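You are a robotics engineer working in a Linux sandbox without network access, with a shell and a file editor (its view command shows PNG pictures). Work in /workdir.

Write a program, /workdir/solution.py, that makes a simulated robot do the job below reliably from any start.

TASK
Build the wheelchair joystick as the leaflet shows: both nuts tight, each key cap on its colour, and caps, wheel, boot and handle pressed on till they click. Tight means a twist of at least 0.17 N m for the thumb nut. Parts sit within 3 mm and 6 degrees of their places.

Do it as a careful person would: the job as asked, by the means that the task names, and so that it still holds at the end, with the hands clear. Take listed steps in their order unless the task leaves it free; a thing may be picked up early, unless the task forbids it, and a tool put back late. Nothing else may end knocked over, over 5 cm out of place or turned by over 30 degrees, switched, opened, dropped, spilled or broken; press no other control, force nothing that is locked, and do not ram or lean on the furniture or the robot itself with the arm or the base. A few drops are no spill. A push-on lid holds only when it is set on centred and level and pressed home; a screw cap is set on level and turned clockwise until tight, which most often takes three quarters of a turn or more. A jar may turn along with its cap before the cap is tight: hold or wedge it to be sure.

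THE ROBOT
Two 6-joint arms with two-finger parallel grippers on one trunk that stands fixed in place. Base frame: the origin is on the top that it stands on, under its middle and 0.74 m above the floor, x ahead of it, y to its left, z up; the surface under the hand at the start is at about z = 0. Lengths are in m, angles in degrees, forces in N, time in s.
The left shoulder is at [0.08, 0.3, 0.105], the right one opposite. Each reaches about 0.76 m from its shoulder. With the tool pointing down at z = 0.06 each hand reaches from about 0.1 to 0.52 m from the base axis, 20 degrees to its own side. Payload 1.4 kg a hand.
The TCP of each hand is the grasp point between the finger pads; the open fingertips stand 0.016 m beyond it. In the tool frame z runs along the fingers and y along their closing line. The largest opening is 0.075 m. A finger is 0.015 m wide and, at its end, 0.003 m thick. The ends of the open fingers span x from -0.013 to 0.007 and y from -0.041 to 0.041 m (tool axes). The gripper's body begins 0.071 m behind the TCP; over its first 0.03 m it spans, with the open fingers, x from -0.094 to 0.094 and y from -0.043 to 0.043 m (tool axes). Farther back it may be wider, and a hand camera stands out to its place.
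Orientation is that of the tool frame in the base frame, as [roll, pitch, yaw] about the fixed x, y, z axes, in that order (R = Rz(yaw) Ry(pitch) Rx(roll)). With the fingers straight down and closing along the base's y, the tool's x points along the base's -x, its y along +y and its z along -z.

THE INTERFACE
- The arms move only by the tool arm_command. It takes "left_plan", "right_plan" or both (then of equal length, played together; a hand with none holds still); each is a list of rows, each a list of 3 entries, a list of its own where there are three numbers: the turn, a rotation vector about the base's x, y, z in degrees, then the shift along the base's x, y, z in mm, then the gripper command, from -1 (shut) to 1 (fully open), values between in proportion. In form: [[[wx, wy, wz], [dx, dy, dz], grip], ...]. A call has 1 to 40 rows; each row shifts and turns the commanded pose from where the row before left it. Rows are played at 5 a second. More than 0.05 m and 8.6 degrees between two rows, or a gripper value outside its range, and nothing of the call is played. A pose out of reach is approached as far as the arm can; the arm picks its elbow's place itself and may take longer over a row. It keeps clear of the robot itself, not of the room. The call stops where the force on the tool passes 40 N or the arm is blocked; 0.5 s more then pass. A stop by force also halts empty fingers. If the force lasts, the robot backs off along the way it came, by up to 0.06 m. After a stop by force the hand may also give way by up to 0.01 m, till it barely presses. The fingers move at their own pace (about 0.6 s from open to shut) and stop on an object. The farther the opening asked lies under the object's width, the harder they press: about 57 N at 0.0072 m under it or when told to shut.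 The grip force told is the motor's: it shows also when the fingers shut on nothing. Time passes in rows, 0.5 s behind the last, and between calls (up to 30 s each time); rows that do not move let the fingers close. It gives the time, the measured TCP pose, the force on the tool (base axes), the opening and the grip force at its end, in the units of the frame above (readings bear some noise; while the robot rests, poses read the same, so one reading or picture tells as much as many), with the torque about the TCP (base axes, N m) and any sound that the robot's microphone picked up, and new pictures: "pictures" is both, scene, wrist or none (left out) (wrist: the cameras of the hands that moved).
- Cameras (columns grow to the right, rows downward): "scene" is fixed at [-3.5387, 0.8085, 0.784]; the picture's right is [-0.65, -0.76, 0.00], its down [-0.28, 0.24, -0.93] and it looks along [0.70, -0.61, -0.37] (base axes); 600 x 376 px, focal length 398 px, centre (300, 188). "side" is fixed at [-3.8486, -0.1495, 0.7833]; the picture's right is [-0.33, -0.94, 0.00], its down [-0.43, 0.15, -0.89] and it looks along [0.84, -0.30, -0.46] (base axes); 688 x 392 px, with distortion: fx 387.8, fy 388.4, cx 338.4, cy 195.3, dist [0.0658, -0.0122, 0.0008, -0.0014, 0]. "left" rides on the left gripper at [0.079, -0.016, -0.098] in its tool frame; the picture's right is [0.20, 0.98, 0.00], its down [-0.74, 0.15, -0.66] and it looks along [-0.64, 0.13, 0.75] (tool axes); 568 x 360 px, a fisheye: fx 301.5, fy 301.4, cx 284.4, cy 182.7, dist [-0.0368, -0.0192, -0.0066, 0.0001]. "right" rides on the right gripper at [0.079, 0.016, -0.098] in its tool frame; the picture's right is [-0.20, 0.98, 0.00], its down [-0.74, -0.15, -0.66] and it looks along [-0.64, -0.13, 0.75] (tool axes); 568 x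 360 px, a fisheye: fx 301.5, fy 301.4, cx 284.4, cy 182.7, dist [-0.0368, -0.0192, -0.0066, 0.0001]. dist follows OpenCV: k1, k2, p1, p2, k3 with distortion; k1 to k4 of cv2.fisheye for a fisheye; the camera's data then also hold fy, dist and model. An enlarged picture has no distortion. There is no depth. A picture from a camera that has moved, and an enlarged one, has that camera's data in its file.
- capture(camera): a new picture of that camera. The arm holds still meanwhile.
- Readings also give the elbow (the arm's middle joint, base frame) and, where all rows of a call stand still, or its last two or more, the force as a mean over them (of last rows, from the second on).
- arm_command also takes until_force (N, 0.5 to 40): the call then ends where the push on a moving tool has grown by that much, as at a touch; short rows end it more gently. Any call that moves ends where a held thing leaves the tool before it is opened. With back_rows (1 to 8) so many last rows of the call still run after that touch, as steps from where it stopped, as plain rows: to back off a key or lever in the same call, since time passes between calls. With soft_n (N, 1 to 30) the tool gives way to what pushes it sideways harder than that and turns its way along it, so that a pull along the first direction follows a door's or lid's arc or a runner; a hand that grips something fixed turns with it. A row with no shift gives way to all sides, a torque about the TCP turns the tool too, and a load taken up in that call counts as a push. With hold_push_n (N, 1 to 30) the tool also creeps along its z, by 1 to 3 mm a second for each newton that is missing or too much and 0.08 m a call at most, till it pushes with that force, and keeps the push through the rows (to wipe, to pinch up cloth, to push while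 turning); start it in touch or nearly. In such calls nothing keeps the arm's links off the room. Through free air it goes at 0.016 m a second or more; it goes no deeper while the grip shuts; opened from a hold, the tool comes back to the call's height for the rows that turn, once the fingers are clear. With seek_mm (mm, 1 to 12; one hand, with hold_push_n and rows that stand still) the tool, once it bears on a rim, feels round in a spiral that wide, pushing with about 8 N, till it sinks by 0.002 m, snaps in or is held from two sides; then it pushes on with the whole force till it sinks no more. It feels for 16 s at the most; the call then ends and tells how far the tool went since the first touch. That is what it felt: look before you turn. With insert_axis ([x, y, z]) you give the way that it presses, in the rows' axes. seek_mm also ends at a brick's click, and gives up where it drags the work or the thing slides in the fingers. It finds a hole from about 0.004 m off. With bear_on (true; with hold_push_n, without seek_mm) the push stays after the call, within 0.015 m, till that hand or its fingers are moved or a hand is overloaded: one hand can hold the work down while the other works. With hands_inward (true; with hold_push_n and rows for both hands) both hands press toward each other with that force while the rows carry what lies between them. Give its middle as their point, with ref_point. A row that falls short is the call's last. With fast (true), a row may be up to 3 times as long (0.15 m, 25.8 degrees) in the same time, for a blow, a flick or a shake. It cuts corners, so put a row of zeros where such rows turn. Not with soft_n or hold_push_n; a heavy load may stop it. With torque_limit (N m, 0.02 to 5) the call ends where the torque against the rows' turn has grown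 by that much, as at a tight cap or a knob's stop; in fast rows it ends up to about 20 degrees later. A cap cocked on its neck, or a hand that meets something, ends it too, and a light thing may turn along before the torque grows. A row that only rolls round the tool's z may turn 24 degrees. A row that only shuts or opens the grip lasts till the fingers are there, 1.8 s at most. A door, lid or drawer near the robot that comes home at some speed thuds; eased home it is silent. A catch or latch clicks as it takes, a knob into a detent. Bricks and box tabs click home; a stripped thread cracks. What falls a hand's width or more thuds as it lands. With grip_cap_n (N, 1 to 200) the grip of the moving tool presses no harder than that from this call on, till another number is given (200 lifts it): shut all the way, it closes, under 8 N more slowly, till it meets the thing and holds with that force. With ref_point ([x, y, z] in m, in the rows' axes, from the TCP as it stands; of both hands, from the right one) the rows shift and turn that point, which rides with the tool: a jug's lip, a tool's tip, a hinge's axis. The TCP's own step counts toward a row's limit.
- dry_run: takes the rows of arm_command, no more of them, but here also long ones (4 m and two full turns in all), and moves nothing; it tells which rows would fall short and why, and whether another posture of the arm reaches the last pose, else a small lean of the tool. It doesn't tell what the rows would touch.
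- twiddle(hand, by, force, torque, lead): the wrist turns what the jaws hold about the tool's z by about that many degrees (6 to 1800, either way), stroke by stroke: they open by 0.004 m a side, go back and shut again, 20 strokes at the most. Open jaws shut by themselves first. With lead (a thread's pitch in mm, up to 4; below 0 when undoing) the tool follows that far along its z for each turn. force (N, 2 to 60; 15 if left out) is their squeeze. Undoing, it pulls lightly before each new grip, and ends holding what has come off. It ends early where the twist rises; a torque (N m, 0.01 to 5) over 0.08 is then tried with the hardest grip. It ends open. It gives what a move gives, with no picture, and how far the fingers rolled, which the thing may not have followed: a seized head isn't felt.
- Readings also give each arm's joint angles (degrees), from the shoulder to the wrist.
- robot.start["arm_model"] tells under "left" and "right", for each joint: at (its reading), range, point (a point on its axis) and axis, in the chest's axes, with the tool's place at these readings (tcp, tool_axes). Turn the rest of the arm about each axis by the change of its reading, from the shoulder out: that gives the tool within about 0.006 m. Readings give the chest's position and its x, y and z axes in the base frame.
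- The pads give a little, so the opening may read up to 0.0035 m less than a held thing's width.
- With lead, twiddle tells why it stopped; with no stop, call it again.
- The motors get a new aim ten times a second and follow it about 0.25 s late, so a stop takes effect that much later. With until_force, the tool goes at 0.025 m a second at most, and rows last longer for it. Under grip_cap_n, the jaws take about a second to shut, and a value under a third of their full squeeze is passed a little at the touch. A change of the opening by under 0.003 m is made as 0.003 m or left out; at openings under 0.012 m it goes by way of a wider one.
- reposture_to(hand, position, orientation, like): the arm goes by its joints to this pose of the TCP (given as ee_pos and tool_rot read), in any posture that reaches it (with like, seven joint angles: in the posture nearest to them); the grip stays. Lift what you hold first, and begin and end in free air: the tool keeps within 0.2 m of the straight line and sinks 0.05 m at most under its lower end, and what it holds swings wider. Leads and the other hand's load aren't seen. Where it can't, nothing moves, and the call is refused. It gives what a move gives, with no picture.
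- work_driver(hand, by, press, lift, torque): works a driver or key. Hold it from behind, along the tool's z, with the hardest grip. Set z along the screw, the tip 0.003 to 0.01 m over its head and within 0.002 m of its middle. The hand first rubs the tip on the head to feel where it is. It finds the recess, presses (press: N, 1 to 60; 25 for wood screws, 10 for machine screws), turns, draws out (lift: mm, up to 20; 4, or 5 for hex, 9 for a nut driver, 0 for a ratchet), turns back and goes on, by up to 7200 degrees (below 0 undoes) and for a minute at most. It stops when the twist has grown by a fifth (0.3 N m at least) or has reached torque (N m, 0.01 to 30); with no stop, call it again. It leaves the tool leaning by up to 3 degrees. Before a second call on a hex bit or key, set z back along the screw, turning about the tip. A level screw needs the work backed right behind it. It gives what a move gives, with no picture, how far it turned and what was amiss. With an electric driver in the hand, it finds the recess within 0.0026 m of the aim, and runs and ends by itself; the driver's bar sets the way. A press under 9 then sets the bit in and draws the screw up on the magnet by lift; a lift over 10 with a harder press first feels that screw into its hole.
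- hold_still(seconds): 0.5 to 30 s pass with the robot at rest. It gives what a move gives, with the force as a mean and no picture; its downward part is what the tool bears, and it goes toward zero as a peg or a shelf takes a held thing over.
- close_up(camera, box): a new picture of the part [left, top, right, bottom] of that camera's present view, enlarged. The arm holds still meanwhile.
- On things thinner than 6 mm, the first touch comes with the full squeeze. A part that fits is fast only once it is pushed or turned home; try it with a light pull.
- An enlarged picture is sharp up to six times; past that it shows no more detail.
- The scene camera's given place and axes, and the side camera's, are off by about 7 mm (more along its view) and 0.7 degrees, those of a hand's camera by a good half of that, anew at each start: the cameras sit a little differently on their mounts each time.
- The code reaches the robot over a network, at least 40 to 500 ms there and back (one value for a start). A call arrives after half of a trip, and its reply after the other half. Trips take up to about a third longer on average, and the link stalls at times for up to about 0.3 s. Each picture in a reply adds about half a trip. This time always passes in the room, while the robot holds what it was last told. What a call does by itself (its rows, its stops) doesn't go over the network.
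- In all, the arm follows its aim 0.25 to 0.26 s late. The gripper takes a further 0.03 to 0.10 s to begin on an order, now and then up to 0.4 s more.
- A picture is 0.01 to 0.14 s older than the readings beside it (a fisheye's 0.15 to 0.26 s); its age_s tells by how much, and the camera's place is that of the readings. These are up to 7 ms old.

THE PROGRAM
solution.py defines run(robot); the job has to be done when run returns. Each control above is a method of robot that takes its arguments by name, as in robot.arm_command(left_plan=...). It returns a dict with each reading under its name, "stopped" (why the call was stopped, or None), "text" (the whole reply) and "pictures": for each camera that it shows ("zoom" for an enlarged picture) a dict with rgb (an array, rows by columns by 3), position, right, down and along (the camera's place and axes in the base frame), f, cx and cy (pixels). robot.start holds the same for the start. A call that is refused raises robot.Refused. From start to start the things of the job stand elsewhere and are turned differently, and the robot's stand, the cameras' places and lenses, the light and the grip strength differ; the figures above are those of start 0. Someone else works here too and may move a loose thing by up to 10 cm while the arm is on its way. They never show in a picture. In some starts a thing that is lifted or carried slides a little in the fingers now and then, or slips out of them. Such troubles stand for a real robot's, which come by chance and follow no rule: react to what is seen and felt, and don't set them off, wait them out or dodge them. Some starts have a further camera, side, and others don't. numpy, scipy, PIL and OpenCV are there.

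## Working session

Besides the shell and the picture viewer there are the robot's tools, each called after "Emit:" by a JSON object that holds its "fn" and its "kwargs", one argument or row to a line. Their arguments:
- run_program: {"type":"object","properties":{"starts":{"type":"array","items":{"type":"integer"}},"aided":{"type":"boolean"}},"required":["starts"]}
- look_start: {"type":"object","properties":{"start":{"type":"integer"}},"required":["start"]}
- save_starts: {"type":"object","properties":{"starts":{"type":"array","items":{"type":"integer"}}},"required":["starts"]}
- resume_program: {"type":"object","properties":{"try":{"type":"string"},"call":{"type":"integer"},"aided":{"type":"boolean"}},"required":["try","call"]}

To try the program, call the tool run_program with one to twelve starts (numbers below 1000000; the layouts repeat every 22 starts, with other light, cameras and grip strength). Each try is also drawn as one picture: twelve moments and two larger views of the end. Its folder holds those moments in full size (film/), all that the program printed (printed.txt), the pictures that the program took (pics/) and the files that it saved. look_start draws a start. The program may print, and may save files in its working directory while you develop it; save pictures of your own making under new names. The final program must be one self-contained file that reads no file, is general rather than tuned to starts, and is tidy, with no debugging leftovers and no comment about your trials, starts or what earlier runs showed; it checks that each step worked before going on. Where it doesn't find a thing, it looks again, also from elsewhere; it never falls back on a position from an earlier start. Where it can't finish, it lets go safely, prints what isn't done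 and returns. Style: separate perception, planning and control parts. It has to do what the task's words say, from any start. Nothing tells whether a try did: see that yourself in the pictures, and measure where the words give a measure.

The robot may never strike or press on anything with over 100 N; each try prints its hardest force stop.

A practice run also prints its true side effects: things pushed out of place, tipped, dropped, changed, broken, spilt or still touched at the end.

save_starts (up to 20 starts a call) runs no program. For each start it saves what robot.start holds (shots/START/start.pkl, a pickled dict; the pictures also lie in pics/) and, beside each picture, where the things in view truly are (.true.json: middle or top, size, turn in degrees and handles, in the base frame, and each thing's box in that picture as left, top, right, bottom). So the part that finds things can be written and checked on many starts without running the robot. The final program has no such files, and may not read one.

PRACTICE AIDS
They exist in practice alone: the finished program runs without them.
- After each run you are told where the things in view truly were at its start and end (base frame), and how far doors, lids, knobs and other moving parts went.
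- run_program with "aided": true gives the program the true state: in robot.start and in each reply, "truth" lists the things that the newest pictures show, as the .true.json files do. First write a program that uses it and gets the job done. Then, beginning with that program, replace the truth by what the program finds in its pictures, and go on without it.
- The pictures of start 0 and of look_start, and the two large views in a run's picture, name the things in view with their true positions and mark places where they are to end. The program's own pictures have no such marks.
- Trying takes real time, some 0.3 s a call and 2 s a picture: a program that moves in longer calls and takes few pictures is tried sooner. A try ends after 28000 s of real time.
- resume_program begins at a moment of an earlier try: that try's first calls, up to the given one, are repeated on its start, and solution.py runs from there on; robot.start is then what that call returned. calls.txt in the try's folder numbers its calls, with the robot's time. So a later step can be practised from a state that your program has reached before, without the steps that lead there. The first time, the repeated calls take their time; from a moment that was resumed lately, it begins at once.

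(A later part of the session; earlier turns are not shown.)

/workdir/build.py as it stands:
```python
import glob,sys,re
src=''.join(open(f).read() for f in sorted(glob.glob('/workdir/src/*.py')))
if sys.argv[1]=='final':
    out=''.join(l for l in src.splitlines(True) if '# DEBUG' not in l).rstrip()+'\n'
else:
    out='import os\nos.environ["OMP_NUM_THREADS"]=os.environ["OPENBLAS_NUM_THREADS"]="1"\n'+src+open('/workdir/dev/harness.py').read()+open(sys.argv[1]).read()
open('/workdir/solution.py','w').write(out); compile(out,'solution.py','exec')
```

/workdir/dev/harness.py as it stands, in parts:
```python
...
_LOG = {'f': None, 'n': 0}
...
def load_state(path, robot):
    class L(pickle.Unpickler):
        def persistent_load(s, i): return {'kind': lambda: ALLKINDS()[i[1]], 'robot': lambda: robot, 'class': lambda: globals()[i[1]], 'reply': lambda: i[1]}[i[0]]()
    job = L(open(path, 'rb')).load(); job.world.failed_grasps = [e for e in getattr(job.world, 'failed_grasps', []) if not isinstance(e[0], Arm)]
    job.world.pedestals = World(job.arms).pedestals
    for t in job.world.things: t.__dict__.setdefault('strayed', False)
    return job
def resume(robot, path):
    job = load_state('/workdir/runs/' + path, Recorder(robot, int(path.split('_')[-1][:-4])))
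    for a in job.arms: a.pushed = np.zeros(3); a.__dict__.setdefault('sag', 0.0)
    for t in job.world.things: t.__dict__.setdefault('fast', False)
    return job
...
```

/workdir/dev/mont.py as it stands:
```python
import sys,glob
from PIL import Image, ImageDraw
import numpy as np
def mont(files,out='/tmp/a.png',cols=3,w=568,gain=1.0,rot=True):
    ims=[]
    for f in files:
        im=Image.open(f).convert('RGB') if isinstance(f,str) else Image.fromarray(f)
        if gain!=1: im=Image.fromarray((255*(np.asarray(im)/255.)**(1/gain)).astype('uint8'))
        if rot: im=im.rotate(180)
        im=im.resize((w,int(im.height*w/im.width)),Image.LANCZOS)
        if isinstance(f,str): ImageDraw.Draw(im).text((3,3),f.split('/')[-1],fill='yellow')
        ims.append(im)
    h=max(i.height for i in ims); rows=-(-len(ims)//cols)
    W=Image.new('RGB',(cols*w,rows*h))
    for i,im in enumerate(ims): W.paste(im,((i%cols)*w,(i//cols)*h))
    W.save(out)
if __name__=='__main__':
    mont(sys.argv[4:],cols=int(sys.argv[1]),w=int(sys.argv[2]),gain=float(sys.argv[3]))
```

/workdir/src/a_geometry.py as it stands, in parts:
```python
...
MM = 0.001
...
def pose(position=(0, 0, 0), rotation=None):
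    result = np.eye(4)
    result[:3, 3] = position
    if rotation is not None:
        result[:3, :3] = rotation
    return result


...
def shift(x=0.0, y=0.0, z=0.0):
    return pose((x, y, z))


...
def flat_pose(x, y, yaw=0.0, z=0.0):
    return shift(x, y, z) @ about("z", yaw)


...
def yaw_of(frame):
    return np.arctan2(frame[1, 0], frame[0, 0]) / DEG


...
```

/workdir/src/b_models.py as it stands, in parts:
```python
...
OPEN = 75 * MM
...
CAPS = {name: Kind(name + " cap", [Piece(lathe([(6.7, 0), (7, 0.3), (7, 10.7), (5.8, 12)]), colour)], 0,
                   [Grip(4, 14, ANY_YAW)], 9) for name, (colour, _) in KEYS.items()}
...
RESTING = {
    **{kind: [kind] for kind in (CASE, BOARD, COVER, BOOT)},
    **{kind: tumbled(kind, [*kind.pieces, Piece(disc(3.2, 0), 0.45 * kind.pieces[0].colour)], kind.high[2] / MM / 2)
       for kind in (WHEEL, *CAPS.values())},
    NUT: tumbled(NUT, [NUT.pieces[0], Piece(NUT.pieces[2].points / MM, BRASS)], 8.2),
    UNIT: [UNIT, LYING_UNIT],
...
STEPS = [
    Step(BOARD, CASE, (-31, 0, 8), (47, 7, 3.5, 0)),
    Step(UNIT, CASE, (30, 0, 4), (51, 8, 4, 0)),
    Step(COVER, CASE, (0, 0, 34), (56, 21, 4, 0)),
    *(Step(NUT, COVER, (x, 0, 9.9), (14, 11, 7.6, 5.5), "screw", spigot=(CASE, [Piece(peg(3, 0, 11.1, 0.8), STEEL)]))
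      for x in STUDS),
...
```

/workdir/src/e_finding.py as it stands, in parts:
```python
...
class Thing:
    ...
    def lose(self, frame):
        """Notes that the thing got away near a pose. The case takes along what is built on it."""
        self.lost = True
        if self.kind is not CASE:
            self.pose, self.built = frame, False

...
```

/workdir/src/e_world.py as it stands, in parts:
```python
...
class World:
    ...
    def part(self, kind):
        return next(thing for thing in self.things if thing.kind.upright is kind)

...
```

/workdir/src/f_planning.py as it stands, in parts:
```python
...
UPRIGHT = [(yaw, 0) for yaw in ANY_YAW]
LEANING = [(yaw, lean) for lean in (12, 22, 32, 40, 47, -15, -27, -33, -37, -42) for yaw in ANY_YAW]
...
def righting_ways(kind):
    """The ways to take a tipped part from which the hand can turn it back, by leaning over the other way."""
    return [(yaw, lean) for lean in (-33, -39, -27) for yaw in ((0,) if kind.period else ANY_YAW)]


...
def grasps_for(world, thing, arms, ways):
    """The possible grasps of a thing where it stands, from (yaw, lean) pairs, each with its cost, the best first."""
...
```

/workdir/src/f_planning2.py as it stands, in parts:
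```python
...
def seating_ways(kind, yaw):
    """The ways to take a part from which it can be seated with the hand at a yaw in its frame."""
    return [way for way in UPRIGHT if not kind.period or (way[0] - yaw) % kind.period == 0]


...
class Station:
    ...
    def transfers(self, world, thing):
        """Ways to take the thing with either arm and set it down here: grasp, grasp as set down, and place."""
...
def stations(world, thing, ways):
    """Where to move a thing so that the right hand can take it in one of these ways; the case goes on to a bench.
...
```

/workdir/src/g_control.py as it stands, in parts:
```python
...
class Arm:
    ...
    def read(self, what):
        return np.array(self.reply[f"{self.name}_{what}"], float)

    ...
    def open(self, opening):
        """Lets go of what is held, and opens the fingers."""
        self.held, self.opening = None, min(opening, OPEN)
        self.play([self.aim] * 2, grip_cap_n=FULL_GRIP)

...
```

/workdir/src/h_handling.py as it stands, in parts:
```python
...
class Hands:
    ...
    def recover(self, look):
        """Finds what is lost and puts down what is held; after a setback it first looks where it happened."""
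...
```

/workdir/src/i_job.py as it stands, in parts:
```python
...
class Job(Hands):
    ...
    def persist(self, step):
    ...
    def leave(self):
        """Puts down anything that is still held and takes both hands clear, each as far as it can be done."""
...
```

```bash
cd /workdir && cat dev/harness.py | head -150; grep -nE "FOUND|TAKE|PUT|STEP|SETBACK" runs/047_start68/log.txt | sed -n '15,45p'; sed -n '595,625p' runs/047_start68/calls.txt | cut -c1-150
```

```text
# ---- development harness (not in the final file)
import os, pickle, time, traceback, glob, json
cv2.setNumThreads(1)
np.set_printoptions(precision=2, suppress=True, linewidth=250)
U = np.repeat([DEG, MM], 3)
_LOG = {'f': None, 'n': 0}
def log(*a):
    s = ' '.join(f'{x:.3f}' if isinstance(x, (float, np.floating)) else str(x) for x in a)
    if _LOG['f']: _LOG['f'].write(f"[{_LOG['n']}] {s}\n"); _LOG['f'].flush()
    elif not _LOG.get('quiet'): print(s)
def note(arm):
    r = arm.reply
    extra = {k: v for k, v in r.items() if not k.startswith(('left_', 'right_', 'chest', 'left j', 'right j')) and k not in ('head pan, tilt', 'text', 'pictures', 'truth', 'clock', 'stopped', 'arm_model')}
    return f"t={r['clock']} z={arm.tool[2,3]/MM:.1f} lag={step_between(arm.aim, arm.told)/U} F={arm.read('force')} Tz={arm.read('wrist_torque')} w={arm.width/MM:.0f} gf={arm.read('grasp_force')} stop={r['stopped']} {extra or ''}"
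class Recorder:
    def __init__(s, robot, first=0):
        s.robot, s.start, s.Refused = robot, robot.start, robot.Refused
        s.f = open('calls.pkl', 'wb'); _LOG['f'] = open('log.txt', 'w'); _LOG['n'] = first; s.truth = {}
        pickle.dump(('start', {}, robot.start), s.f); s.last = robot.start
    def watch(s, r):
        used = set()
        gap = lambda t: min([np.linalg.norm(e[0] - np.array(t['centre']) / MM) for e in s.truth.get(t['name'], [])], default=0)
        for t in sorted(r.get('truth', []), key=gap) if isinstance(r, dict) else []:
            if 'ball' in t['name']: continue
            c = np.array(t['centre']) / MM; same = s.truth.setdefault(t['name'], [])
            many = 3 if 'cap' in t['name'] else 2 if 'nut' in t['name'] else 1
            near = min((e for e in same if id(e) not in used), key=lambda e: np.linalg.norm(e[0] - c), default=None)
            if near is None or (len(same) < many and np.linalg.norm(near[0] - c) > 10): same.append([c, t['yaw'], t['tilt']]); used.add(id(same[-1])); continue
            used.add(id(near))
            if np.linalg.norm(near[0] - c) > 0.7 or abs(near[2] - t['tilt']) > 1.5 or abs(wrap(near[1] - t['yaw'])) > 1.5:
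                log('      TRUTH', t['name'], c, 'yaw', t['yaw'], 'tilt', t['tilt'], 'moved', c - near[0]); near[:] = c, t['yaw'], t['tilt']
    def __getattr__(s, name):
        def call(**k):
            _LOG['n'] += 1
            r = getattr(s.robot, name)(**k); s.last = r
            pickle.dump((name, k, r), s.f); s.f.flush()
            s.watch(r)
            return r
        return call
class Replay:
    class Refused(Exception): pass
    def __init__(s, folder):
        s.f = open(folder + '/calls.pkl', 'rb'); s.start = pickle.load(s.f)[2]
    def __getattr__(s, name):
        def call(**k):
            n, _, r = pickle.load(s.f); _LOG['n'] += 1; s.last = r
            if n != name: raise EOFError(f'replay diverged at {_LOG["n"]}: {n} vs {name}')
            return r
        return call
def calls(folder):
    f = open(folder + '/calls.pkl', 'rb')
    while True:
        try: yield pickle.load(f)
        except EOFError: return
ALLKINDS = lambda: {v.name: v for v in list(globals().values()) + list(CAPS.values()) + [k for v in globals().values() if isinstance(v, dict) for l in v.values() if isinstance(l, (list, tuple)) for k in l] if isinstance(v, Kind)}
class _P(pickle.Pickler):
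    def persistent_id(s, o):
        if isinstance(o, Kind): return ('kind', o.name)
        if isinstance(o, (Recorder, Replay)): return ('robot', 0)
        if isinstance(o, type) and globals().get(o.__name__) is o: return ('class', o.__name__)
        if isinstance(o, dict) and 'pictures' in o and o['pictures']: return ('reply', {k: v for k, v in o.items() if k != 'pictures'})
def dump_state(job, name=None):
    name = name or f"state_{_LOG['n']}.pkl"
    with open(name, 'wb') as f: _P(f).dump(job)
    log('STATE', name)
def load_state(path, robot):
    class L(pickle.Unpickler):
        def persistent_load(s, i): return {'kind': lambda: ALLKINDS()[i[1]], 'robot': lambda: robot, 'class': lambda: globals()[i[1]], 'reply': lambda: i[1]}[i[0]]()
    job = L(open(path, 'rb')).load(); job.world.failed_grasps = [e for e in getattr(job.world, 'failed_grasps', []) if not isinstance(e[0], Arm)]
    job.world.pedestals = World(job.arms).pedestals
    for t in job.world.things: t.__dict__.setdefault('strayed', False)
    return job
def resume(robot, path):
    job = load_state('/workdir/runs/' + path, Recorder(robot, int(path.split('_')[-1][:-4])))
    for a in job.arms: a.pushed = np.zeros(3); a.__dict__.setdefault('sag', 0.0)
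    for t in job.world.things: t.__dict__.setdefault('fast', False)
    return job
def truth(job, *names):
    r = job.right.robot.last
    return [(t['name'], t['centre'], t['yaw'], t['tilt'], t['foot_top_z']) for t in r.get('truth', []) if not names or any(n in t['name'] for n in names)]
def overlay(pic,scene,gain=1.6,up=1,all_=False):
    im=(255*(pic.rgb/255.)**(1/gain)).astype('uint8'); im=cv2.resize(im,None,fx=up,fy=up,interpolation=cv2.INTER_CUBIC)
    for k,(pieces,fr) in enumerate(scene):
        if all_:
            for pc in pieces:
                a,b=pc.outline(apply(inverse(fr),pic.camera[:3,3]))
                for p,q in zip(a,b):
                    uv=(pic.pixels(apply(fr,np.linspace(p,q,6)))+.5)*up-.5; cv2.polylines(im,[np.int32(np.clip(uv,-3e3,3e3)*16)],False,(255,0,255),1,cv2.LINE_AA,4)
        else:
            P=visible_outline(pic,pieces,fr,scene[:k]+scene[k+1:])[0]
            if len(P):
                for u in (pic.pixels(P)+.5)*up-.5: cv2.circle(im,tuple(np.int32(u*16)),12,[(255,0,255),(0,255,255),(255,255,0),(0,255,0)][k%4],-1,cv2.LINE_AA,4)
    return im

def show(pic,pieces,fit):
    if _LOG['f']:
        _LOG['k']=_LOG.get('k',0)+1
        cv2.imwrite(f"ov_{_LOG['n']}_{_LOG['k']}.jpg",overlay(pic,[(pieces,fit.pose)]+[r for r in pic.riders if r[0] is not pieces])[...,::-1])
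565:[449] STEP thumb nut
567:[450] TAKE thumb nut [ 288.92 -462.34    0.02] right 330 0 43.500
761:[590] STEP green cap
763:[591] TAKE green cap [ 347.33 -150.52   -0.08] right 15 0 36.000
776:[602] SETBACK the green cap slipped out of the fingers
797:[622] FOUND green cap [ 328.66 -185.52   -0.32] -9.684
798:[622] STEP green cap
800:[623] TAKE green cap [ 328.66 -185.52   -0.32] right 30 0 36.000
980:[732] SETBACK the green cap does not go into its seat
996:[752] PUT green cap [ 314.61 -459.18    0.  ] -122.000
1007:[760] STEP green cap
1009:[761] TAKE green cap [ 315.45 -459.32    0.03] right 90 0 36.000
1213:[882] SETBACK the green cap does not go into its seat
1229:[902] PUT green cap [ 314.61 -459.18    0.  ] -122.000
1240:[910] STEP green cap
1242:[911] TAKE green cap [ 314.2  -459.85    0.03] right 90 0 36.000
1450:[1034] SETBACK the green cap does not go into its seat
1467:[1054] FOUND lying handle [ 501.69 -305.4    -0.02] 25.594
1468:[1054] PUT green cap [ 314.61 -459.18    0.  ] -122.000
1479:[1062] STEP green cap
1481:[1063] TAKE green cap [ 314.87 -460.05    0.02] right 90 0 36.000
1661:[1172] SETBACK the green cap does not go into its seat
1677:[1192] PUT green cap [ 314.61 -459.18    0.  ] -122.000
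1688:[1200] STEP green cap
1690:[1201] TAKE green cap [ 314.53 -459.72    0.03] right 90 0 36.000
1904:[1327] SETBACK the green cap does not go into its seat
1920:[1347] PUT green cap [ 314.61 -459.18    0.  ] -122.000
1931:[1355] STEP green cap
1933:[1356] TAKE green cap [ 314.24 -458.9     0.03] right 90 0 36.000
2131:[1474] SETBACK the green cap does not go into its seat
2147:[1494] PUT green cap [ 314.61 -459.18    0.  ] -122.000
595 1530.8 s arm_command
596 1532.4 s arm_command
597 1534.1 s arm_command
598 1535.8 s arm_command
599 1536.2 s close_up
600 1539.2 s arm_command
601 1540.1 s dry_run
602 1543.0 s arm_command
603 1544.5 s arm_command
604 1547.7 s arm_command
605 1548.1 s dry_run
606 1552.7 s arm_command
607 1553.0 s capture
608 1553.7 s dry_run
609 1558.3 s arm_command
610 1558.6 s capture
611 1559.3 s dry_run
612 1562.8 s arm_command
613 1563.1 s capture
614 1563.8 s dry_run
615 1568.7 s arm_command
616 1569.1 s capture
617 1569.8 s dry_run
618 1574.3 s arm_command
619 1574.7 s capture
620 1575.3 s dry_run
621 1579.0 s arm_command
622 1579.4 s capture
623 1582.2 s dry_run
624 1582.6 s dry_run
625 1586.6 s arm_command
```

```bash
cd /workdir && cat src/g_control.py
```

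```text
# ======================================================================================================================
# Control: moving one arm
# ======================================================================================================================

class Arm:
    """One arm with its gripper and camera. Poses given to it and read from it are true ones, not the motors'."""

    def __init__(self, robot, name):
        self.robot, self.name, self.reply = robot, name, robot.start
        self.linkage = Linkage(robot.start["arm_model"][name], np.array(robot.start["chest position"]))
        self.lens = Picture(robot.start["pictures"][name])
        self.calibration = Calibration(self.linkage, inverse(self.told) @ self.lens.told)
        self.aim, self.opening, self.pushed, self.sag = self.told, OPEN, np.zeros(3), 0.0
        self.held = self.hold = None
        self.parked, self.sounds = False, ""

    def read(self, what):
        return np.array(self.reply[f"{self.name}_{what}"], float)

    @property
    def told(self):
        return pose(self.read("ee_pos"), Rotation.from_euler("xyz", self.read("tool_rot"), degrees=True).as_matrix())

    @property
    def width(self):
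        return max(float(self.read("width")), 0.0)

    @property
    def angles(self):
        return self.linkage.angles(self.told)

    @property
    def tool(self):
        return self.calibration.true_tool(self.angles)

    @property
    def aim_angles(self):
        return self.linkage.angles(self.aim)

    @property
    def aimed(self):
        return self.calibration.true_tool(self.aim_angles)

    @property
    def poised(self):
        """The aim at which the tool stays where it is without bearing on anything."""
        return shift(z=self.sag) @ self.tool

    @property
    def load(self):
        """Where the held part is."""
        return self.tool @ self.hold

    @property
    def headroom(self):
        """How high over the table the held part's lowest point is."""
        return apply(self.load, self.held.kind.corners)[:, 2].min()

    def outline_points(self):
        points = hand_points(self.opening or self.width)
        return np.r_[points, apply(self.hold, self.held.kind.skin)] if self.held else points

    def note(self, reply):
        """Keeps a reply's readings. Tells why the move ended early, if it did."""
        self.reply, self.parked = reply, False
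        self.sounds += str(reply.get("heard", ""))
        log(self.name, "reply", note(self))  # DEBUG
        trouble = reply["stopped"] or next((key for key in reply if "out of reach" in key), None)
        if trouble:
            self.aim, self.pushed = self.told, np.zeros(3)
        if self.held and self.width < 0.4 * self.held.kind.grips[0].width:
            thing, self.held = self.held, None
            thing.lose(self.load)
            raise Setback(f"the {thing.kind.name} slipped out of the fingers")
        return trouble

    def rows(self, aims):
        steps = (step_between(a, b) for a, b in zip([self.aim, *aims], aims))
        return [[(step[:3] / DEG).tolist(), (step[3:] / MM).tolist(), 2 * self.opening / OPEN - 1] for step in steps]

    def can_follow(self, path):
        """Asks the robot whether a path of motor angles keeps clear of the robot itself."""
        picks = np.unique(np.linspace(0, len(path) - 1, 30).round().astype(int))
        reply = self.robot.dry_run(**{f"{self.name}_plan": self.rows([self.linkage.tool(path[k]) for k in picks])})
        log("dry", reply["text"][:200])  # DEBUG
        return "would fall short" not in reply["text"]

    def play(self, aims, **options):
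        """Plays one row for each motor pose."""
        for first in range(0, len(aims), 40):
            reply = self.robot.arm_command(**{f"{self.name}_plan": self.rows(aims[first:first + 40])}, **options)
            self.aim = aims[first:first + 40][-1]
            trouble = self.note(reply)
            if trouble:
                return trouble
        return None

    def follow(self, path, pace=1.0, rest=3):
        """Follows a path of motor angles, starting and ending gently, then rests for some rows."""
        path = np.array([self.aim_angles] + list(path))
        tools = [self.linkage.tool(angles) for angles in path]
        steps = np.array([step_between(a, b) for a, b in zip(tools, tools[1:])])
        lengths = np.maximum(np.linalg.norm(steps[:, 3:], axis=1) / 0.03, np.linalg.norm(steps[:, :3], axis=1) / 0.12)
        marks = np.r_[0, np.cumsum(lengths / pace + 1e-9)]
        ramp = [0.25, 0.5, 0.75] if marks[-1] > 2 else []
        rows = np.r_[ramp, np.ones(int(np.ceil(max(marks[-1] - 2 * sum(ramp), 0)))), ramp[::-1]]
        times = np.cumsum(rows) / rows.sum() * marks[-1]
        aims = [self.linkage.tool(np.array([np.interp(t, marks, column) for column in path.T])) for t in times]
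        return self.play(aims + aims[-1:] * rest)

    def slide(self, goal, pace=0.35):
        """Moves the tool's aim in a straight line."""
        path = straight(self, self.aimed, goal)
        if path is None:
            raise Setback("a straight move is out of reach")
        if self.follow(path, pace):
            raise Setback("the hand was stopped")

    def guide(self, goal):
        """Moves the tool by what it lacks to a pose, which makes up for how it trails its aim."""
        if distance(self.tool, self.aimed) > 14 * MM:
            raise Setback("the hand does not follow its aim")
        self.slide(nudge(self.aimed, step_between(self.tool, goal)))

    def settle(self, goal, sideways, upward=1.5 * MM):
        """Brings the tool to a pose, judged at the fingertips or under the held part. Tells how much too high it is.

        Joints that stick may jump past the right height, so the later tries may end a little lower.
        """
        points = apply(self.hold, self.held.kind.box[::2]) if self.held else np.array([(0, 0, 16 * MM)])
        self.guide(goal)
        for left in range(5, -1, -1):
            leeway = upward + max(3 - left, 0) * 0.5 * MM
            miss = apply(goal, points) - apply(self.tool, points)
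            log("   miss", miss.mean(0) / MM, np.linalg.norm(miss[:, :2], axis=1).max() / MM)  # DEBUG
            there = np.linalg.norm(miss[:, :2], axis=1).max() < sideways and -upward < miss[:, 2].mean() < leeway
            if there or not left or self.tool[2, 3] - self.aimed[2, 3] > 8 * MM:
                self.sag = max(self.aimed[2, 3] - self.tool[2, 3] - 2 * MM, 0.0)
                return -miss[:, 2].mean()
            self.slide(nudge(self.aimed, np.r_[0, 0, step_between(self.tool, goal)[2], miss.mean(0)]))

    def lift(self, rise):
        """Draws the hand up and back along its fingers; at the end of its reach it also draws in."""
        inward = unit((self.linkage.base - self.aimed[:3, 3]) * (1, 1, 0))
        rise = np.clip(TRAVEL_HEIGHT - self.aimed[2, 3], 0, rise)
        goals = (pose(inward * drawn) @ above(self.aimed, rise) for drawn in np.arange(0, 0.08, 0.005))
        self.slide(next((goal for goal in goals if straight(self, self.aimed, goal)), self.aimed))

    def lower(self):
        """Lowers the held part till it rests on something."""
        while self.headroom > 0.7 * MM and self.tool[2, 3] - self.aimed[2, 3] < 7 * MM:
            self.slide(shift(z=-min(self.headroom + 2.5 * MM, 7 * MM)) @ self.aimed, 0.15)

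    def push(self, angles, force, rest=2, slant=0.0):
        """Ramps to a downward push with the arm in a posture. The slant is its sideways share, as a vector."""
        goal, rise = force * (np.array([0, 0, -1.0]) + slant), force + self.pushed[2]
        levels = np.linspace(self.pushed, goal, 2 + int(max(rise / 4, -rise / 8)))[1:]
        aims = [self.linkage.tool(self.calibration.pushing(angles, level)) for level in levels]
        self.pushed = goal
        return self.play(aims + aims[-1:] * rest)

    def twist(self, path, torque):
        """Follows a path under the present push till the twist rises. Tells whether it did."""
        aims = [self.linkage.tool(self.calibration.pushing(angles, self.pushed)) for angles in path]
        return self.play(aims + aims[-1:] * 2, torque_limit=torque)

    def ease(self, path):
        """Takes the push off, at the posture of a path that the arm has got to."""
        self.push(min(path, key=lambda angles: abs(angles[5] - self.angles[5])), 0, 1)

    def shut(self, force=FULL_GRIP):
        self.opening = 0.0
        self.play([self.aim] * 2, grip_cap_n=force)

    def open(self, opening):
        """Lets go of what is held, and opens the fingers."""
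        self.held, self.opening = None, min(opening, OPEN)
        self.play([self.aim] * 2, grip_cap_n=FULL_GRIP)

    def snap(self, points=None):
        """A picture from the hand's camera: the whole view, or enlarged round some points."""
        box = None
        if points is not None:
            self.lens.camera = self.tool @ self.calibration.mount
            pixels = np.clip(self.lens.pixels(points), 0, self.lens.size)
            low, high = pixels.min(0) - 20, pixels.max(0) + 20
            side = max((high - low).max(), 90)
            if side < 300:
                corner = np.clip((low + high - side) / 2, 0, self.lens.size - side - 1)
                box = [int(value) for value in np.r_[corner, corner + side]]
        if box is None:
            picture = Picture(self.robot.capture(camera=self.name)["pictures"][self.name])
        else:
            picture = Picture(self.robot.close_up(camera=self.name, box=box)["pictures"]["zoom"])
        picture.calibration, picture.opening, picture.told_tool = self.calibration, self.width, self.told
        picture.load = (self.held.kind.pieces, self.hold) if self.held else None
        self.calibration.place(picture)
        if self.calibration.table_colour is not None:
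            weigh_light(picture)
        return picture
```

```bash
cd /workdir && cat > /tmp/x_r1.py <<'EOF'
def run(robot):
    job = resume(robot, '047_start68/state_590.pkl'); w=job.world; arm=job.right; _LOG['n']=602
    arm.reply=robot.start; arm.aim=shift(z=3*MM)@arm.told; arm.parked=False; arm.opening=OPEN
    t=w.part(CAPS['green']); t.lose(arm.tool)
    try:
        job.recover(look=True); job.persist(STEPS[5]); print('ok')
    except Exception: traceback.print_exc()
    job.leave()
EOF
python3 build.py /tmp/x_r1.py
```

```text
(no output)
```

Emit:
{"fn": "resume_program", "kwargs": {
  "try": "047_start68",
  "call": 602,
  "aided": true
}}

```text
start 68: the program ran to its end; ended at 2054 s after 229 calls; force stops 0; side effects: none; picture: runs/049_start68/film.png
truly, at the start (base frame, m): joystick case middle [0.193, -0.2, 0.028], turned 72.0 degrees; stick unit middle [0.239, 0.143, 0.043], turned 21.0 degrees; circuit board middle [0.058, -0.117, 0.01], turned -137.0 degrees; joystick cover middle [0.25, -0.04, 0.01], turned -44.0 degrees; thumb nut middle [0.398, -0.272, 0.007], turned -173.0 degrees; thumb nut middle [0.315, -0.457, 0.007], turned -131.0 degrees; key cap middle [0.557, -0.36, 0.006], turned -164.0 degrees; key cap middle [0.409, -0.172, 0.006], turned 176.0 degrees; key cap middle [0.365, -0.144, 0.006], turned 96.0 degrees; speed wheel middle [0.316, -0.342, 0.008], turned -131.0 degrees; rubber boot middle [0.32, -0.256, 0.013], turned -92.0 degrees; stick handle middle [0.52, -0.294, 0.014], turned -152.0 degrees; calculator middle [0.24, 0.382, 0.01], turned -53.0 degrees; joystick leaflet middle [0.533, -0.003, 0.133], turned -45.0 degrees
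truly, at the end (base frame, m): joystick case middle [0.273, -0.522, 0.028], turned -39.0 degrees; stick unit middle [0.296, -0.54, 0.047], turned -129.0 degrees; circuit board middle [0.249, -0.502, 0.018], turned -39.0 degrees; joystick cover middle [0.274, -0.522, 0.043], turned -39.0 degrees; thumb nut middle [0.213, -0.473, 0.05], turned 112.0 degrees; thumb nut middle [0.333, -0.57, 0.05], turned -173.0 degrees; key cap middle [0.409, -0.172, 0.006], turned 176.0 degrees; key cap middle [0.31, -0.162, 0.007], turned 90.0 degrees; speed wheel middle [0.316, -0.342, 0.008], turned -131.0 degrees; rubber boot middle [0.32, -0.256, 0.013], turned -92.0 degrees; stick handle middle [0.52, -0.294, 0.014], turned -152.0 degrees; calculator middle [0.24, 0.382, 0.01], turned -53.0 degrees
Setback with the green cap: it is seen as the upturned green cap from close by.
Setback with the green cap: the lying green cap is not where it was.
Setback with the green cap: it is seen as the lying green cap from close by.
Setback with the green cap: it is seen as the lying green cap from close by.
Setback with the green cap: the green cap cannot be brought within reach.
Setback with the green cap: the green cap cannot be brought within reach.
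Setback with the green cap: the green cap cannot be brought within reach.
Setback with the green cap: the green cap cannot be brought within reach.
Setback with the green cap: the green cap cannot be brought within reach.
Setback with the green cap: the green cap cannot be brought within reach.
Traceback (most recent call last):
  File "solution.py", line 2605, in run
    job.recover(look=True); job.persist(STEPS[5]); print('ok')
                            ~~~~~~~~~~~^^^^^^^^^^
  File "solution.py", line 2258, in persist
    raise Setback(f"the {step.kind.name} could not be fitted")
<run_path>.Setback: the green cap could not be fitted
```

```bash
cd /workdir && grep -E "FOUND|TAKE|PUT|STEP|SETBACK|way up|TRUTH|look |candidate|in hand|down" runs/049_start68/log.txt | cut -c1-260 | head -80; ls runs/049_start68/ov*
```

```text
[621]    candidate green cap [ 327.5 -185.     0. ] 0.807 0.984 254.662 -0.155
[621] FOUND green cap [ 328.53 -185.53   -0.07] -6.221
[621] STEP green cap
[622] TAKE green cap [ 328.53 -185.53   -0.07] right 30 0 36.000
[625]    way up -0.320 [('upturned green cap', -8, 7, 0.55), ('lying green cap', -155, 1, 0.51), ('green cap', -7, 0, 0.5), ('lying green cap', -163, -2, 0.48)]
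[625] SETBACK it is seen as the upturned green cap from close by
[644] STEP green cap
[645] TAKE upturned green cap [ 327.27 -185.14   -0.02] right 105 -33 36.000
[648]    way up 39.961 [('upturned green cap', -9, 40, 0.86), ('green cap', -8, 23, 0.82), ('lying green cap', 72, -5, 0.44), ('lying green cap', -50, -6, 0.43)]
[648]    look upturned green cap [-0.01  0.03 -0.67 -0.29  0.15  0.08] 0.855 0.764 48.083 z 0.061
[652]       TRUTH key cap [ 346. -180.   16.] yaw 98.000 tilt 175 moved [-2. -1. 10.]
[653]    in hand upturned green cap firm [ 0.01 -0.02 -0.   -0.86 -0.64 -0.57] 0.507 slid [ 0.01 -0.02 -0.   -0.86 -0.64 -0.57] 0.507
[654]       TRUTH key cap [ 345. -174.   41.] yaw 98.000 tilt 174 moved [-1.  6. 25.]
[654] PUT lying green cap [ 307.43 -168.75    0.  ] -2.000
[656]       TRUTH key cap [ 315. -163.   35.] yaw -1.000 tilt 112 moved [-30.  11.  -6.]
[657]    in hand lying green cap firm [-0.    0.   -0.01  0.83  0.54  1.03] 0.538 slid [-0.01 -0.    0.    0.84  0.54  1.03] 0.552
[658]       TRUTH key cap [ 315. -164.   29.] yaw -2.000 tilt 112 moved [ 0. -1. -6.]
[659]       TRUTH key cap [ 315. -164.   21.] yaw -2.000 tilt 112 moved [ 0.  0. -8.]
[660]       TRUTH key cap [ 316. -164.   13.] yaw -2.000 tilt 112 moved [ 1.  0. -8.]
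[661]       TRUTH key cap [ 316. -164.    9.] yaw -2.000 tilt 112 moved [ 0.  0. -4.]
[661]    down -2.407
[662]       TRUTH key cap [ 310. -162.    7.] yaw 90.000 tilt 90 moved [-6.  2. -2.]
[664]    way up -46.990 [('lying green cap', -10, 19, 0.63), ('green cap', -1, -11, 0.4), ('lying green cap', 97, -12, 0.38), ('lying green cap', -93, -18, 0.27)]
[664]    look lying green cap [ 0.    0.01 -8.23 -6.52  0.47  0.02] 0.174 0.110 12.565 z 0.024
[664] SETBACK the lying green cap is not where it was
[683]    candidate green cap [ 290.  -167.5    0. ] 0.901 0.691 178.068 -1.639
[683] FOUND green cap [ 290.5  -166.41    0.19] -0.885
[683] STEP green cap
[684] TAKE green cap [ 290.5  -166.41    0.19] right 30 0 36.000
[687]    way up 6.679 [('lying green cap', 176, 44, 0.91), ('lying green cap', -2, 42, 0.8), ('lying green cap', 0, 40, 0.79), ('lying green cap', 179, 39, 0.86)]
[687] SETBACK it is seen as the lying green cap from close by
[706] STEP green cap
[709] TAKE lying green cap [ 290.22 -165.92    0.  ] left 0 -33 36.000
[713]    way up 41.064 [('lying green cap', -2, 50, 1.0), ('lying green cap', -2, 50, 1.0), ('lying green cap', -2, 50, 1.0), ('lying green cap', -1, 50, 1.0)]
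[713] SETBACK it is seen as the lying green cap from close by
[733] STEP green cap
[733] SETBACK the green cap cannot be brought within reach
[752] STEP green cap
[752] SETBACK the green cap cannot be brought within reach
[771] STEP green cap
[771] SETBACK the green cap cannot be brought within reach
[790] STEP green cap
[790] SETBACK the green cap cannot be brought within reach
[809] STEP green cap
[809] SETBACK the green cap cannot be brought within reach
[828] STEP green cap
[828] SETBACK the green cap cannot be brought within reach
runs/049_start68/ov_648_1.jpg
runs/049_start68/ov_653_2.jpg
runs/049_start68/ov_657_3.jpg
runs/049_start68/ov_664_4.jpg
```

```bash
cd /workdir && cat dev/env.py | head -60; cat > /tmp/t21.py <<'EOF'
exec(open('/workdir/dev/env.py').read())
job=load_state('/workdir/runs/047_start68/state_590.pkl',None); w=job.world; R,L=job.arms
R.parked=True
t=w.part(CAPS['green']); t.kind=RESTING[CAPS['green']][1]; t.pose=flat_pose(.290,-.166,-2)
ways=seating_ways(CAPS['green'],90)
for st in stations(w,t,ways):
    print('station',st.kind.name,len(st.places))
    for ww in (UPRIGHT,LEANING) if st.kind is t.kind else (righting_ways(t.kind),):
        for arm in w.arms:
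            gs=grasps_for(w,t,[arm],ww); print(arm.name,[(round(c,2),g.yaw,g.lean) for c,g in gs][:6])
    for g,s,p in itertools.islice(st.transfers(w,t),3): print('  transfer',g.arm.name,g.yaw,g.lean,p[:3,3]/MM,yaw_of(p))
print([(x.kind.name,(x.pose[:2,3]/MM).round()) for x in w.things])
EOF
python3 /tmp/t21.py; sed -n '/^\[713\]/,/^\[735\]/p' runs/049_start68/log.txt | grep -v reply | cut -c1-200
```

```text
import os
os.environ['OMP_NUM_THREADS']=os.environ['OPENBLAS_NUM_THREADS']='1'
import glob,pickle,sys,time,json
for _f in sorted(glob.glob('/workdir/src/*.py')): exec(compile(open(_f).read(),_f,'exec'))
exec(open('/workdir/dev/harness.py').read())
exec(open('/workdir/dev/mont.py').read().split('if __name__')[0]); exec(open('/workdir/dev/plot.py').read())
np.set_printoptions(precision=2,suppress=True,linewidth=200)
def toolpose(r,h): return pose(r[h+'_ee_pos'],Rotation.from_euler('xyz',r[h+'_tool_rot'],degrees=True).as_matrix())
def rectify(pic,frame,xr,yr,ppm=6,grid=10,gain=1.8):
    xs=np.arange(xr[0],xr[1],1/ppm); ys=np.arange(yr[1],yr[0],-1/ppm); X,Y=np.meshgrid(xs,ys)
    uv=pic.pixels(apply(frame,np.c_[X.ravel(),Y.ravel(),0*X.ravel()]*MM)).reshape(*X.shape,2).astype('float32')
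    im=cv2.remap(pic.rgb,uv,None,cv2.INTER_CUBIC); im=(255*(im/255.)**(1/gain)).astype('uint8'); o=im.copy()
    for x in np.arange(np.ceil(xr[0]/grid)*grid,xr[1],grid):
        u=int(round((x-xr[0])*ppm)); cv2.line(o,(u,0),(u,9999),(0,255,255),1); cv2.putText(im,f'{x:.0f}',(u+1,10),0,0.33,(255,255,0))
    for y in np.arange(np.ceil(yr[0]/grid)*grid,yr[1],grid):
        u=int(round((yr[1]-y)*ppm)); cv2.line(o,(0,u),(9999,u),(0,255,255),1); cv2.putText(im,f'{y:.0f}',(0,u-1),0,0.33,(255,255,0))
    return cv2.addWeighted(im,0.75,o,0.25,0)
def states(folder): return sorted(glob.glob(folder+'/state_*.pkl'),key=lambda p:int(p.split('_')[-1][:-4]))
def state_before(folder,n): return load_state([p for p in states(folder) if int(p.split('_')[-1][:-4])<=n][-1],None)
def pics_at(folder,ns,job=None):
    """pictures of the given calls, placed with the run's calibration"""
    out={}; first=int(open(folder+'/log.txt').readline().split(']')[0][1:]); first=0 if first<5 else first-1
    for n,(name,k,r) in enumerate(calls(folder),first):
        if n in ns:
            job=job or state_before(folder,max(ns)); arm=getattr(job,k['camera']); p=Picture(list(r['pictures'].values())[0])
            arm.reply=dict(last); arm.reply.update(r)
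            p.calibration,p.opening,p.told_tool=arm.calibration,arm.width,arm.told; arm.calibration.place(p); weigh_light(p); p.truth=r.get('truth'); out[n]=p
        if name in('arm_command','start'): last={a:b for a,b in r.items() if a!='pictures'}
        if n>=max(ns): break
    return out
def looks(folder,pattern):
    import re
    return [int(m[1]) for l in open(folder+'/log.txt') for m in [re.match(r'\[(\d+)\]\s+'+pattern,l)] if m]

def survey_pics(folder):
    f=states(folder)[0]; job=load_state(f,None); n=int(f.split('_')[-1][:-4])
    ns=[i for i,(name,k,r) in zip(range(n+1),calls(folder)) if name=='capture']
    return job,list(pics_at(folder,ns,job).values())
SURVEYS={int(d.split('start')[1]):d for d in sorted(glob.glob('/workdir/runs/03[02]_*'))}
def survey_state(s):
    job=load_state(states(SURVEYS[s])[0],None); w=job.world
    if s==17: c=w.part(CASE); c.pose=c.pose@about('z',180)
    for t in w.things:
        if t.lost and s==5: t.pose=shift(*(w.part(BOOT).pose[:3,3]+turn((0,0,-1.09*DEG))@np.array([0.244-0.267,-0.339+0.396,0]))); t.lost=False
    return job
def draw_world(w,px=380,title=''):
    im=np.full((int(0.82*px),int(1.5*px),3),90,'uint8')
    P=lambda p:np.int32(np.c_[(0.65-np.atleast_2d(p)[:,1])*px,(0.76-np.atleast_2d(p)[:,0])*px])
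    q=P(w.places[w.bare]); q=q[(q[:,0]>=0)&(q[:,0]<im.shape[1])&(q[:,1]>=0)&(q[:,1]<im.shape[0])]; im[q[:,1],q[:,0]]=235
    for pcs,f in w.fixtures:
        for pc in pcs: cv2.polylines(im,[cv2.convexHull(P(apply(f,pc.points)))],True,(255,0,255))
    for a in w.arms:
        for r in (0.165,0.43): cv2.circle(im,tuple(P(a.linkage.base)[0]),int(r*px),(170,170,255))
    for t in w.things:
        for pc in t.kind.pieces: cv2.fillConvexPoly(im,cv2.convexHull(P(apply(t.pose,pc.points))),tuple(float(v) for v in np.clip(pc.colour*170,0,255)))
    cv2.putText(im,title,(3,18),0,0.7,(255,0,0),2)
    return im
def sheet(ims,cols=3,out='/tmp/a.png'):
    ims=ims+[ims[0]*0]*(-len(ims)%cols)
    cv2.imwrite(out,np.vstack([np.hstack(ims[i:i+cols]) for i in range(0,len(ims),cols)])[...,::-1])
station green cap 3420
right [(np.float64(1.34), 0, -27)]
left []
[('cover', array([ 246., -528.])), ('case', array([ 247., -528.])), ('circuit board', array([ 223., -508.])), ('stick unit', array([ 270., -547.])), ('lying handle', array([ 498., -305.])), ('rubber boot', array([ 300., -261.])), ('thumb nut', array([ 187., -478.])), ('thumb nut', array([ 305., -577.])), ('speed wheel', array([ 293., -347.])), ('lying green cap', array([ 290., -166.])), ('yellow cap', array([ 390., -180.])), ('red cap', array([ 533., -372.]))]
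[713]    way up 41.064 [('lying green cap', -2, 50, 1.0), ('lying green cap', -2, 50, 1.0), ('lying green cap', -2, 50, 1.0), ('lying green cap', -1, 50, 1.0)]
[713] SETBACK it is seen as the lying green cap from close by
[715] dry every row is in reach
[719] dry every row is in reach
[722] dry every row is in reach
[725] dry every row is in reach
[728] dry every row is in reach
[731] dry every row is in reach
[733]    review lying green cap [   0.02    0.   -178.12    0.18   -2.     -2.34] 0.968 0.953
[733]    review yellow cap [ 0.03 -0.   -5.51  2.96 -2.24 -1.94] 1.000 0.998
[733] STEP green cap
[733] SETBACK the green cap cannot be brought within reach
[735] dry every row is in reach
```

```bash
cd /workdir && python3 -c "
import cv2,numpy as np
ims=[cv2.resize(cv2.imread('runs/049_start68/'+n),(450,450)) for n in ['ov_648_1.jpg','ov_653_2.jpg','ov_657_3.jpg','ov_664_4.jpg']]
cv2.imwrite('/tmp/m.png',np.hstack(ims))"
```

```text
(no output)
```

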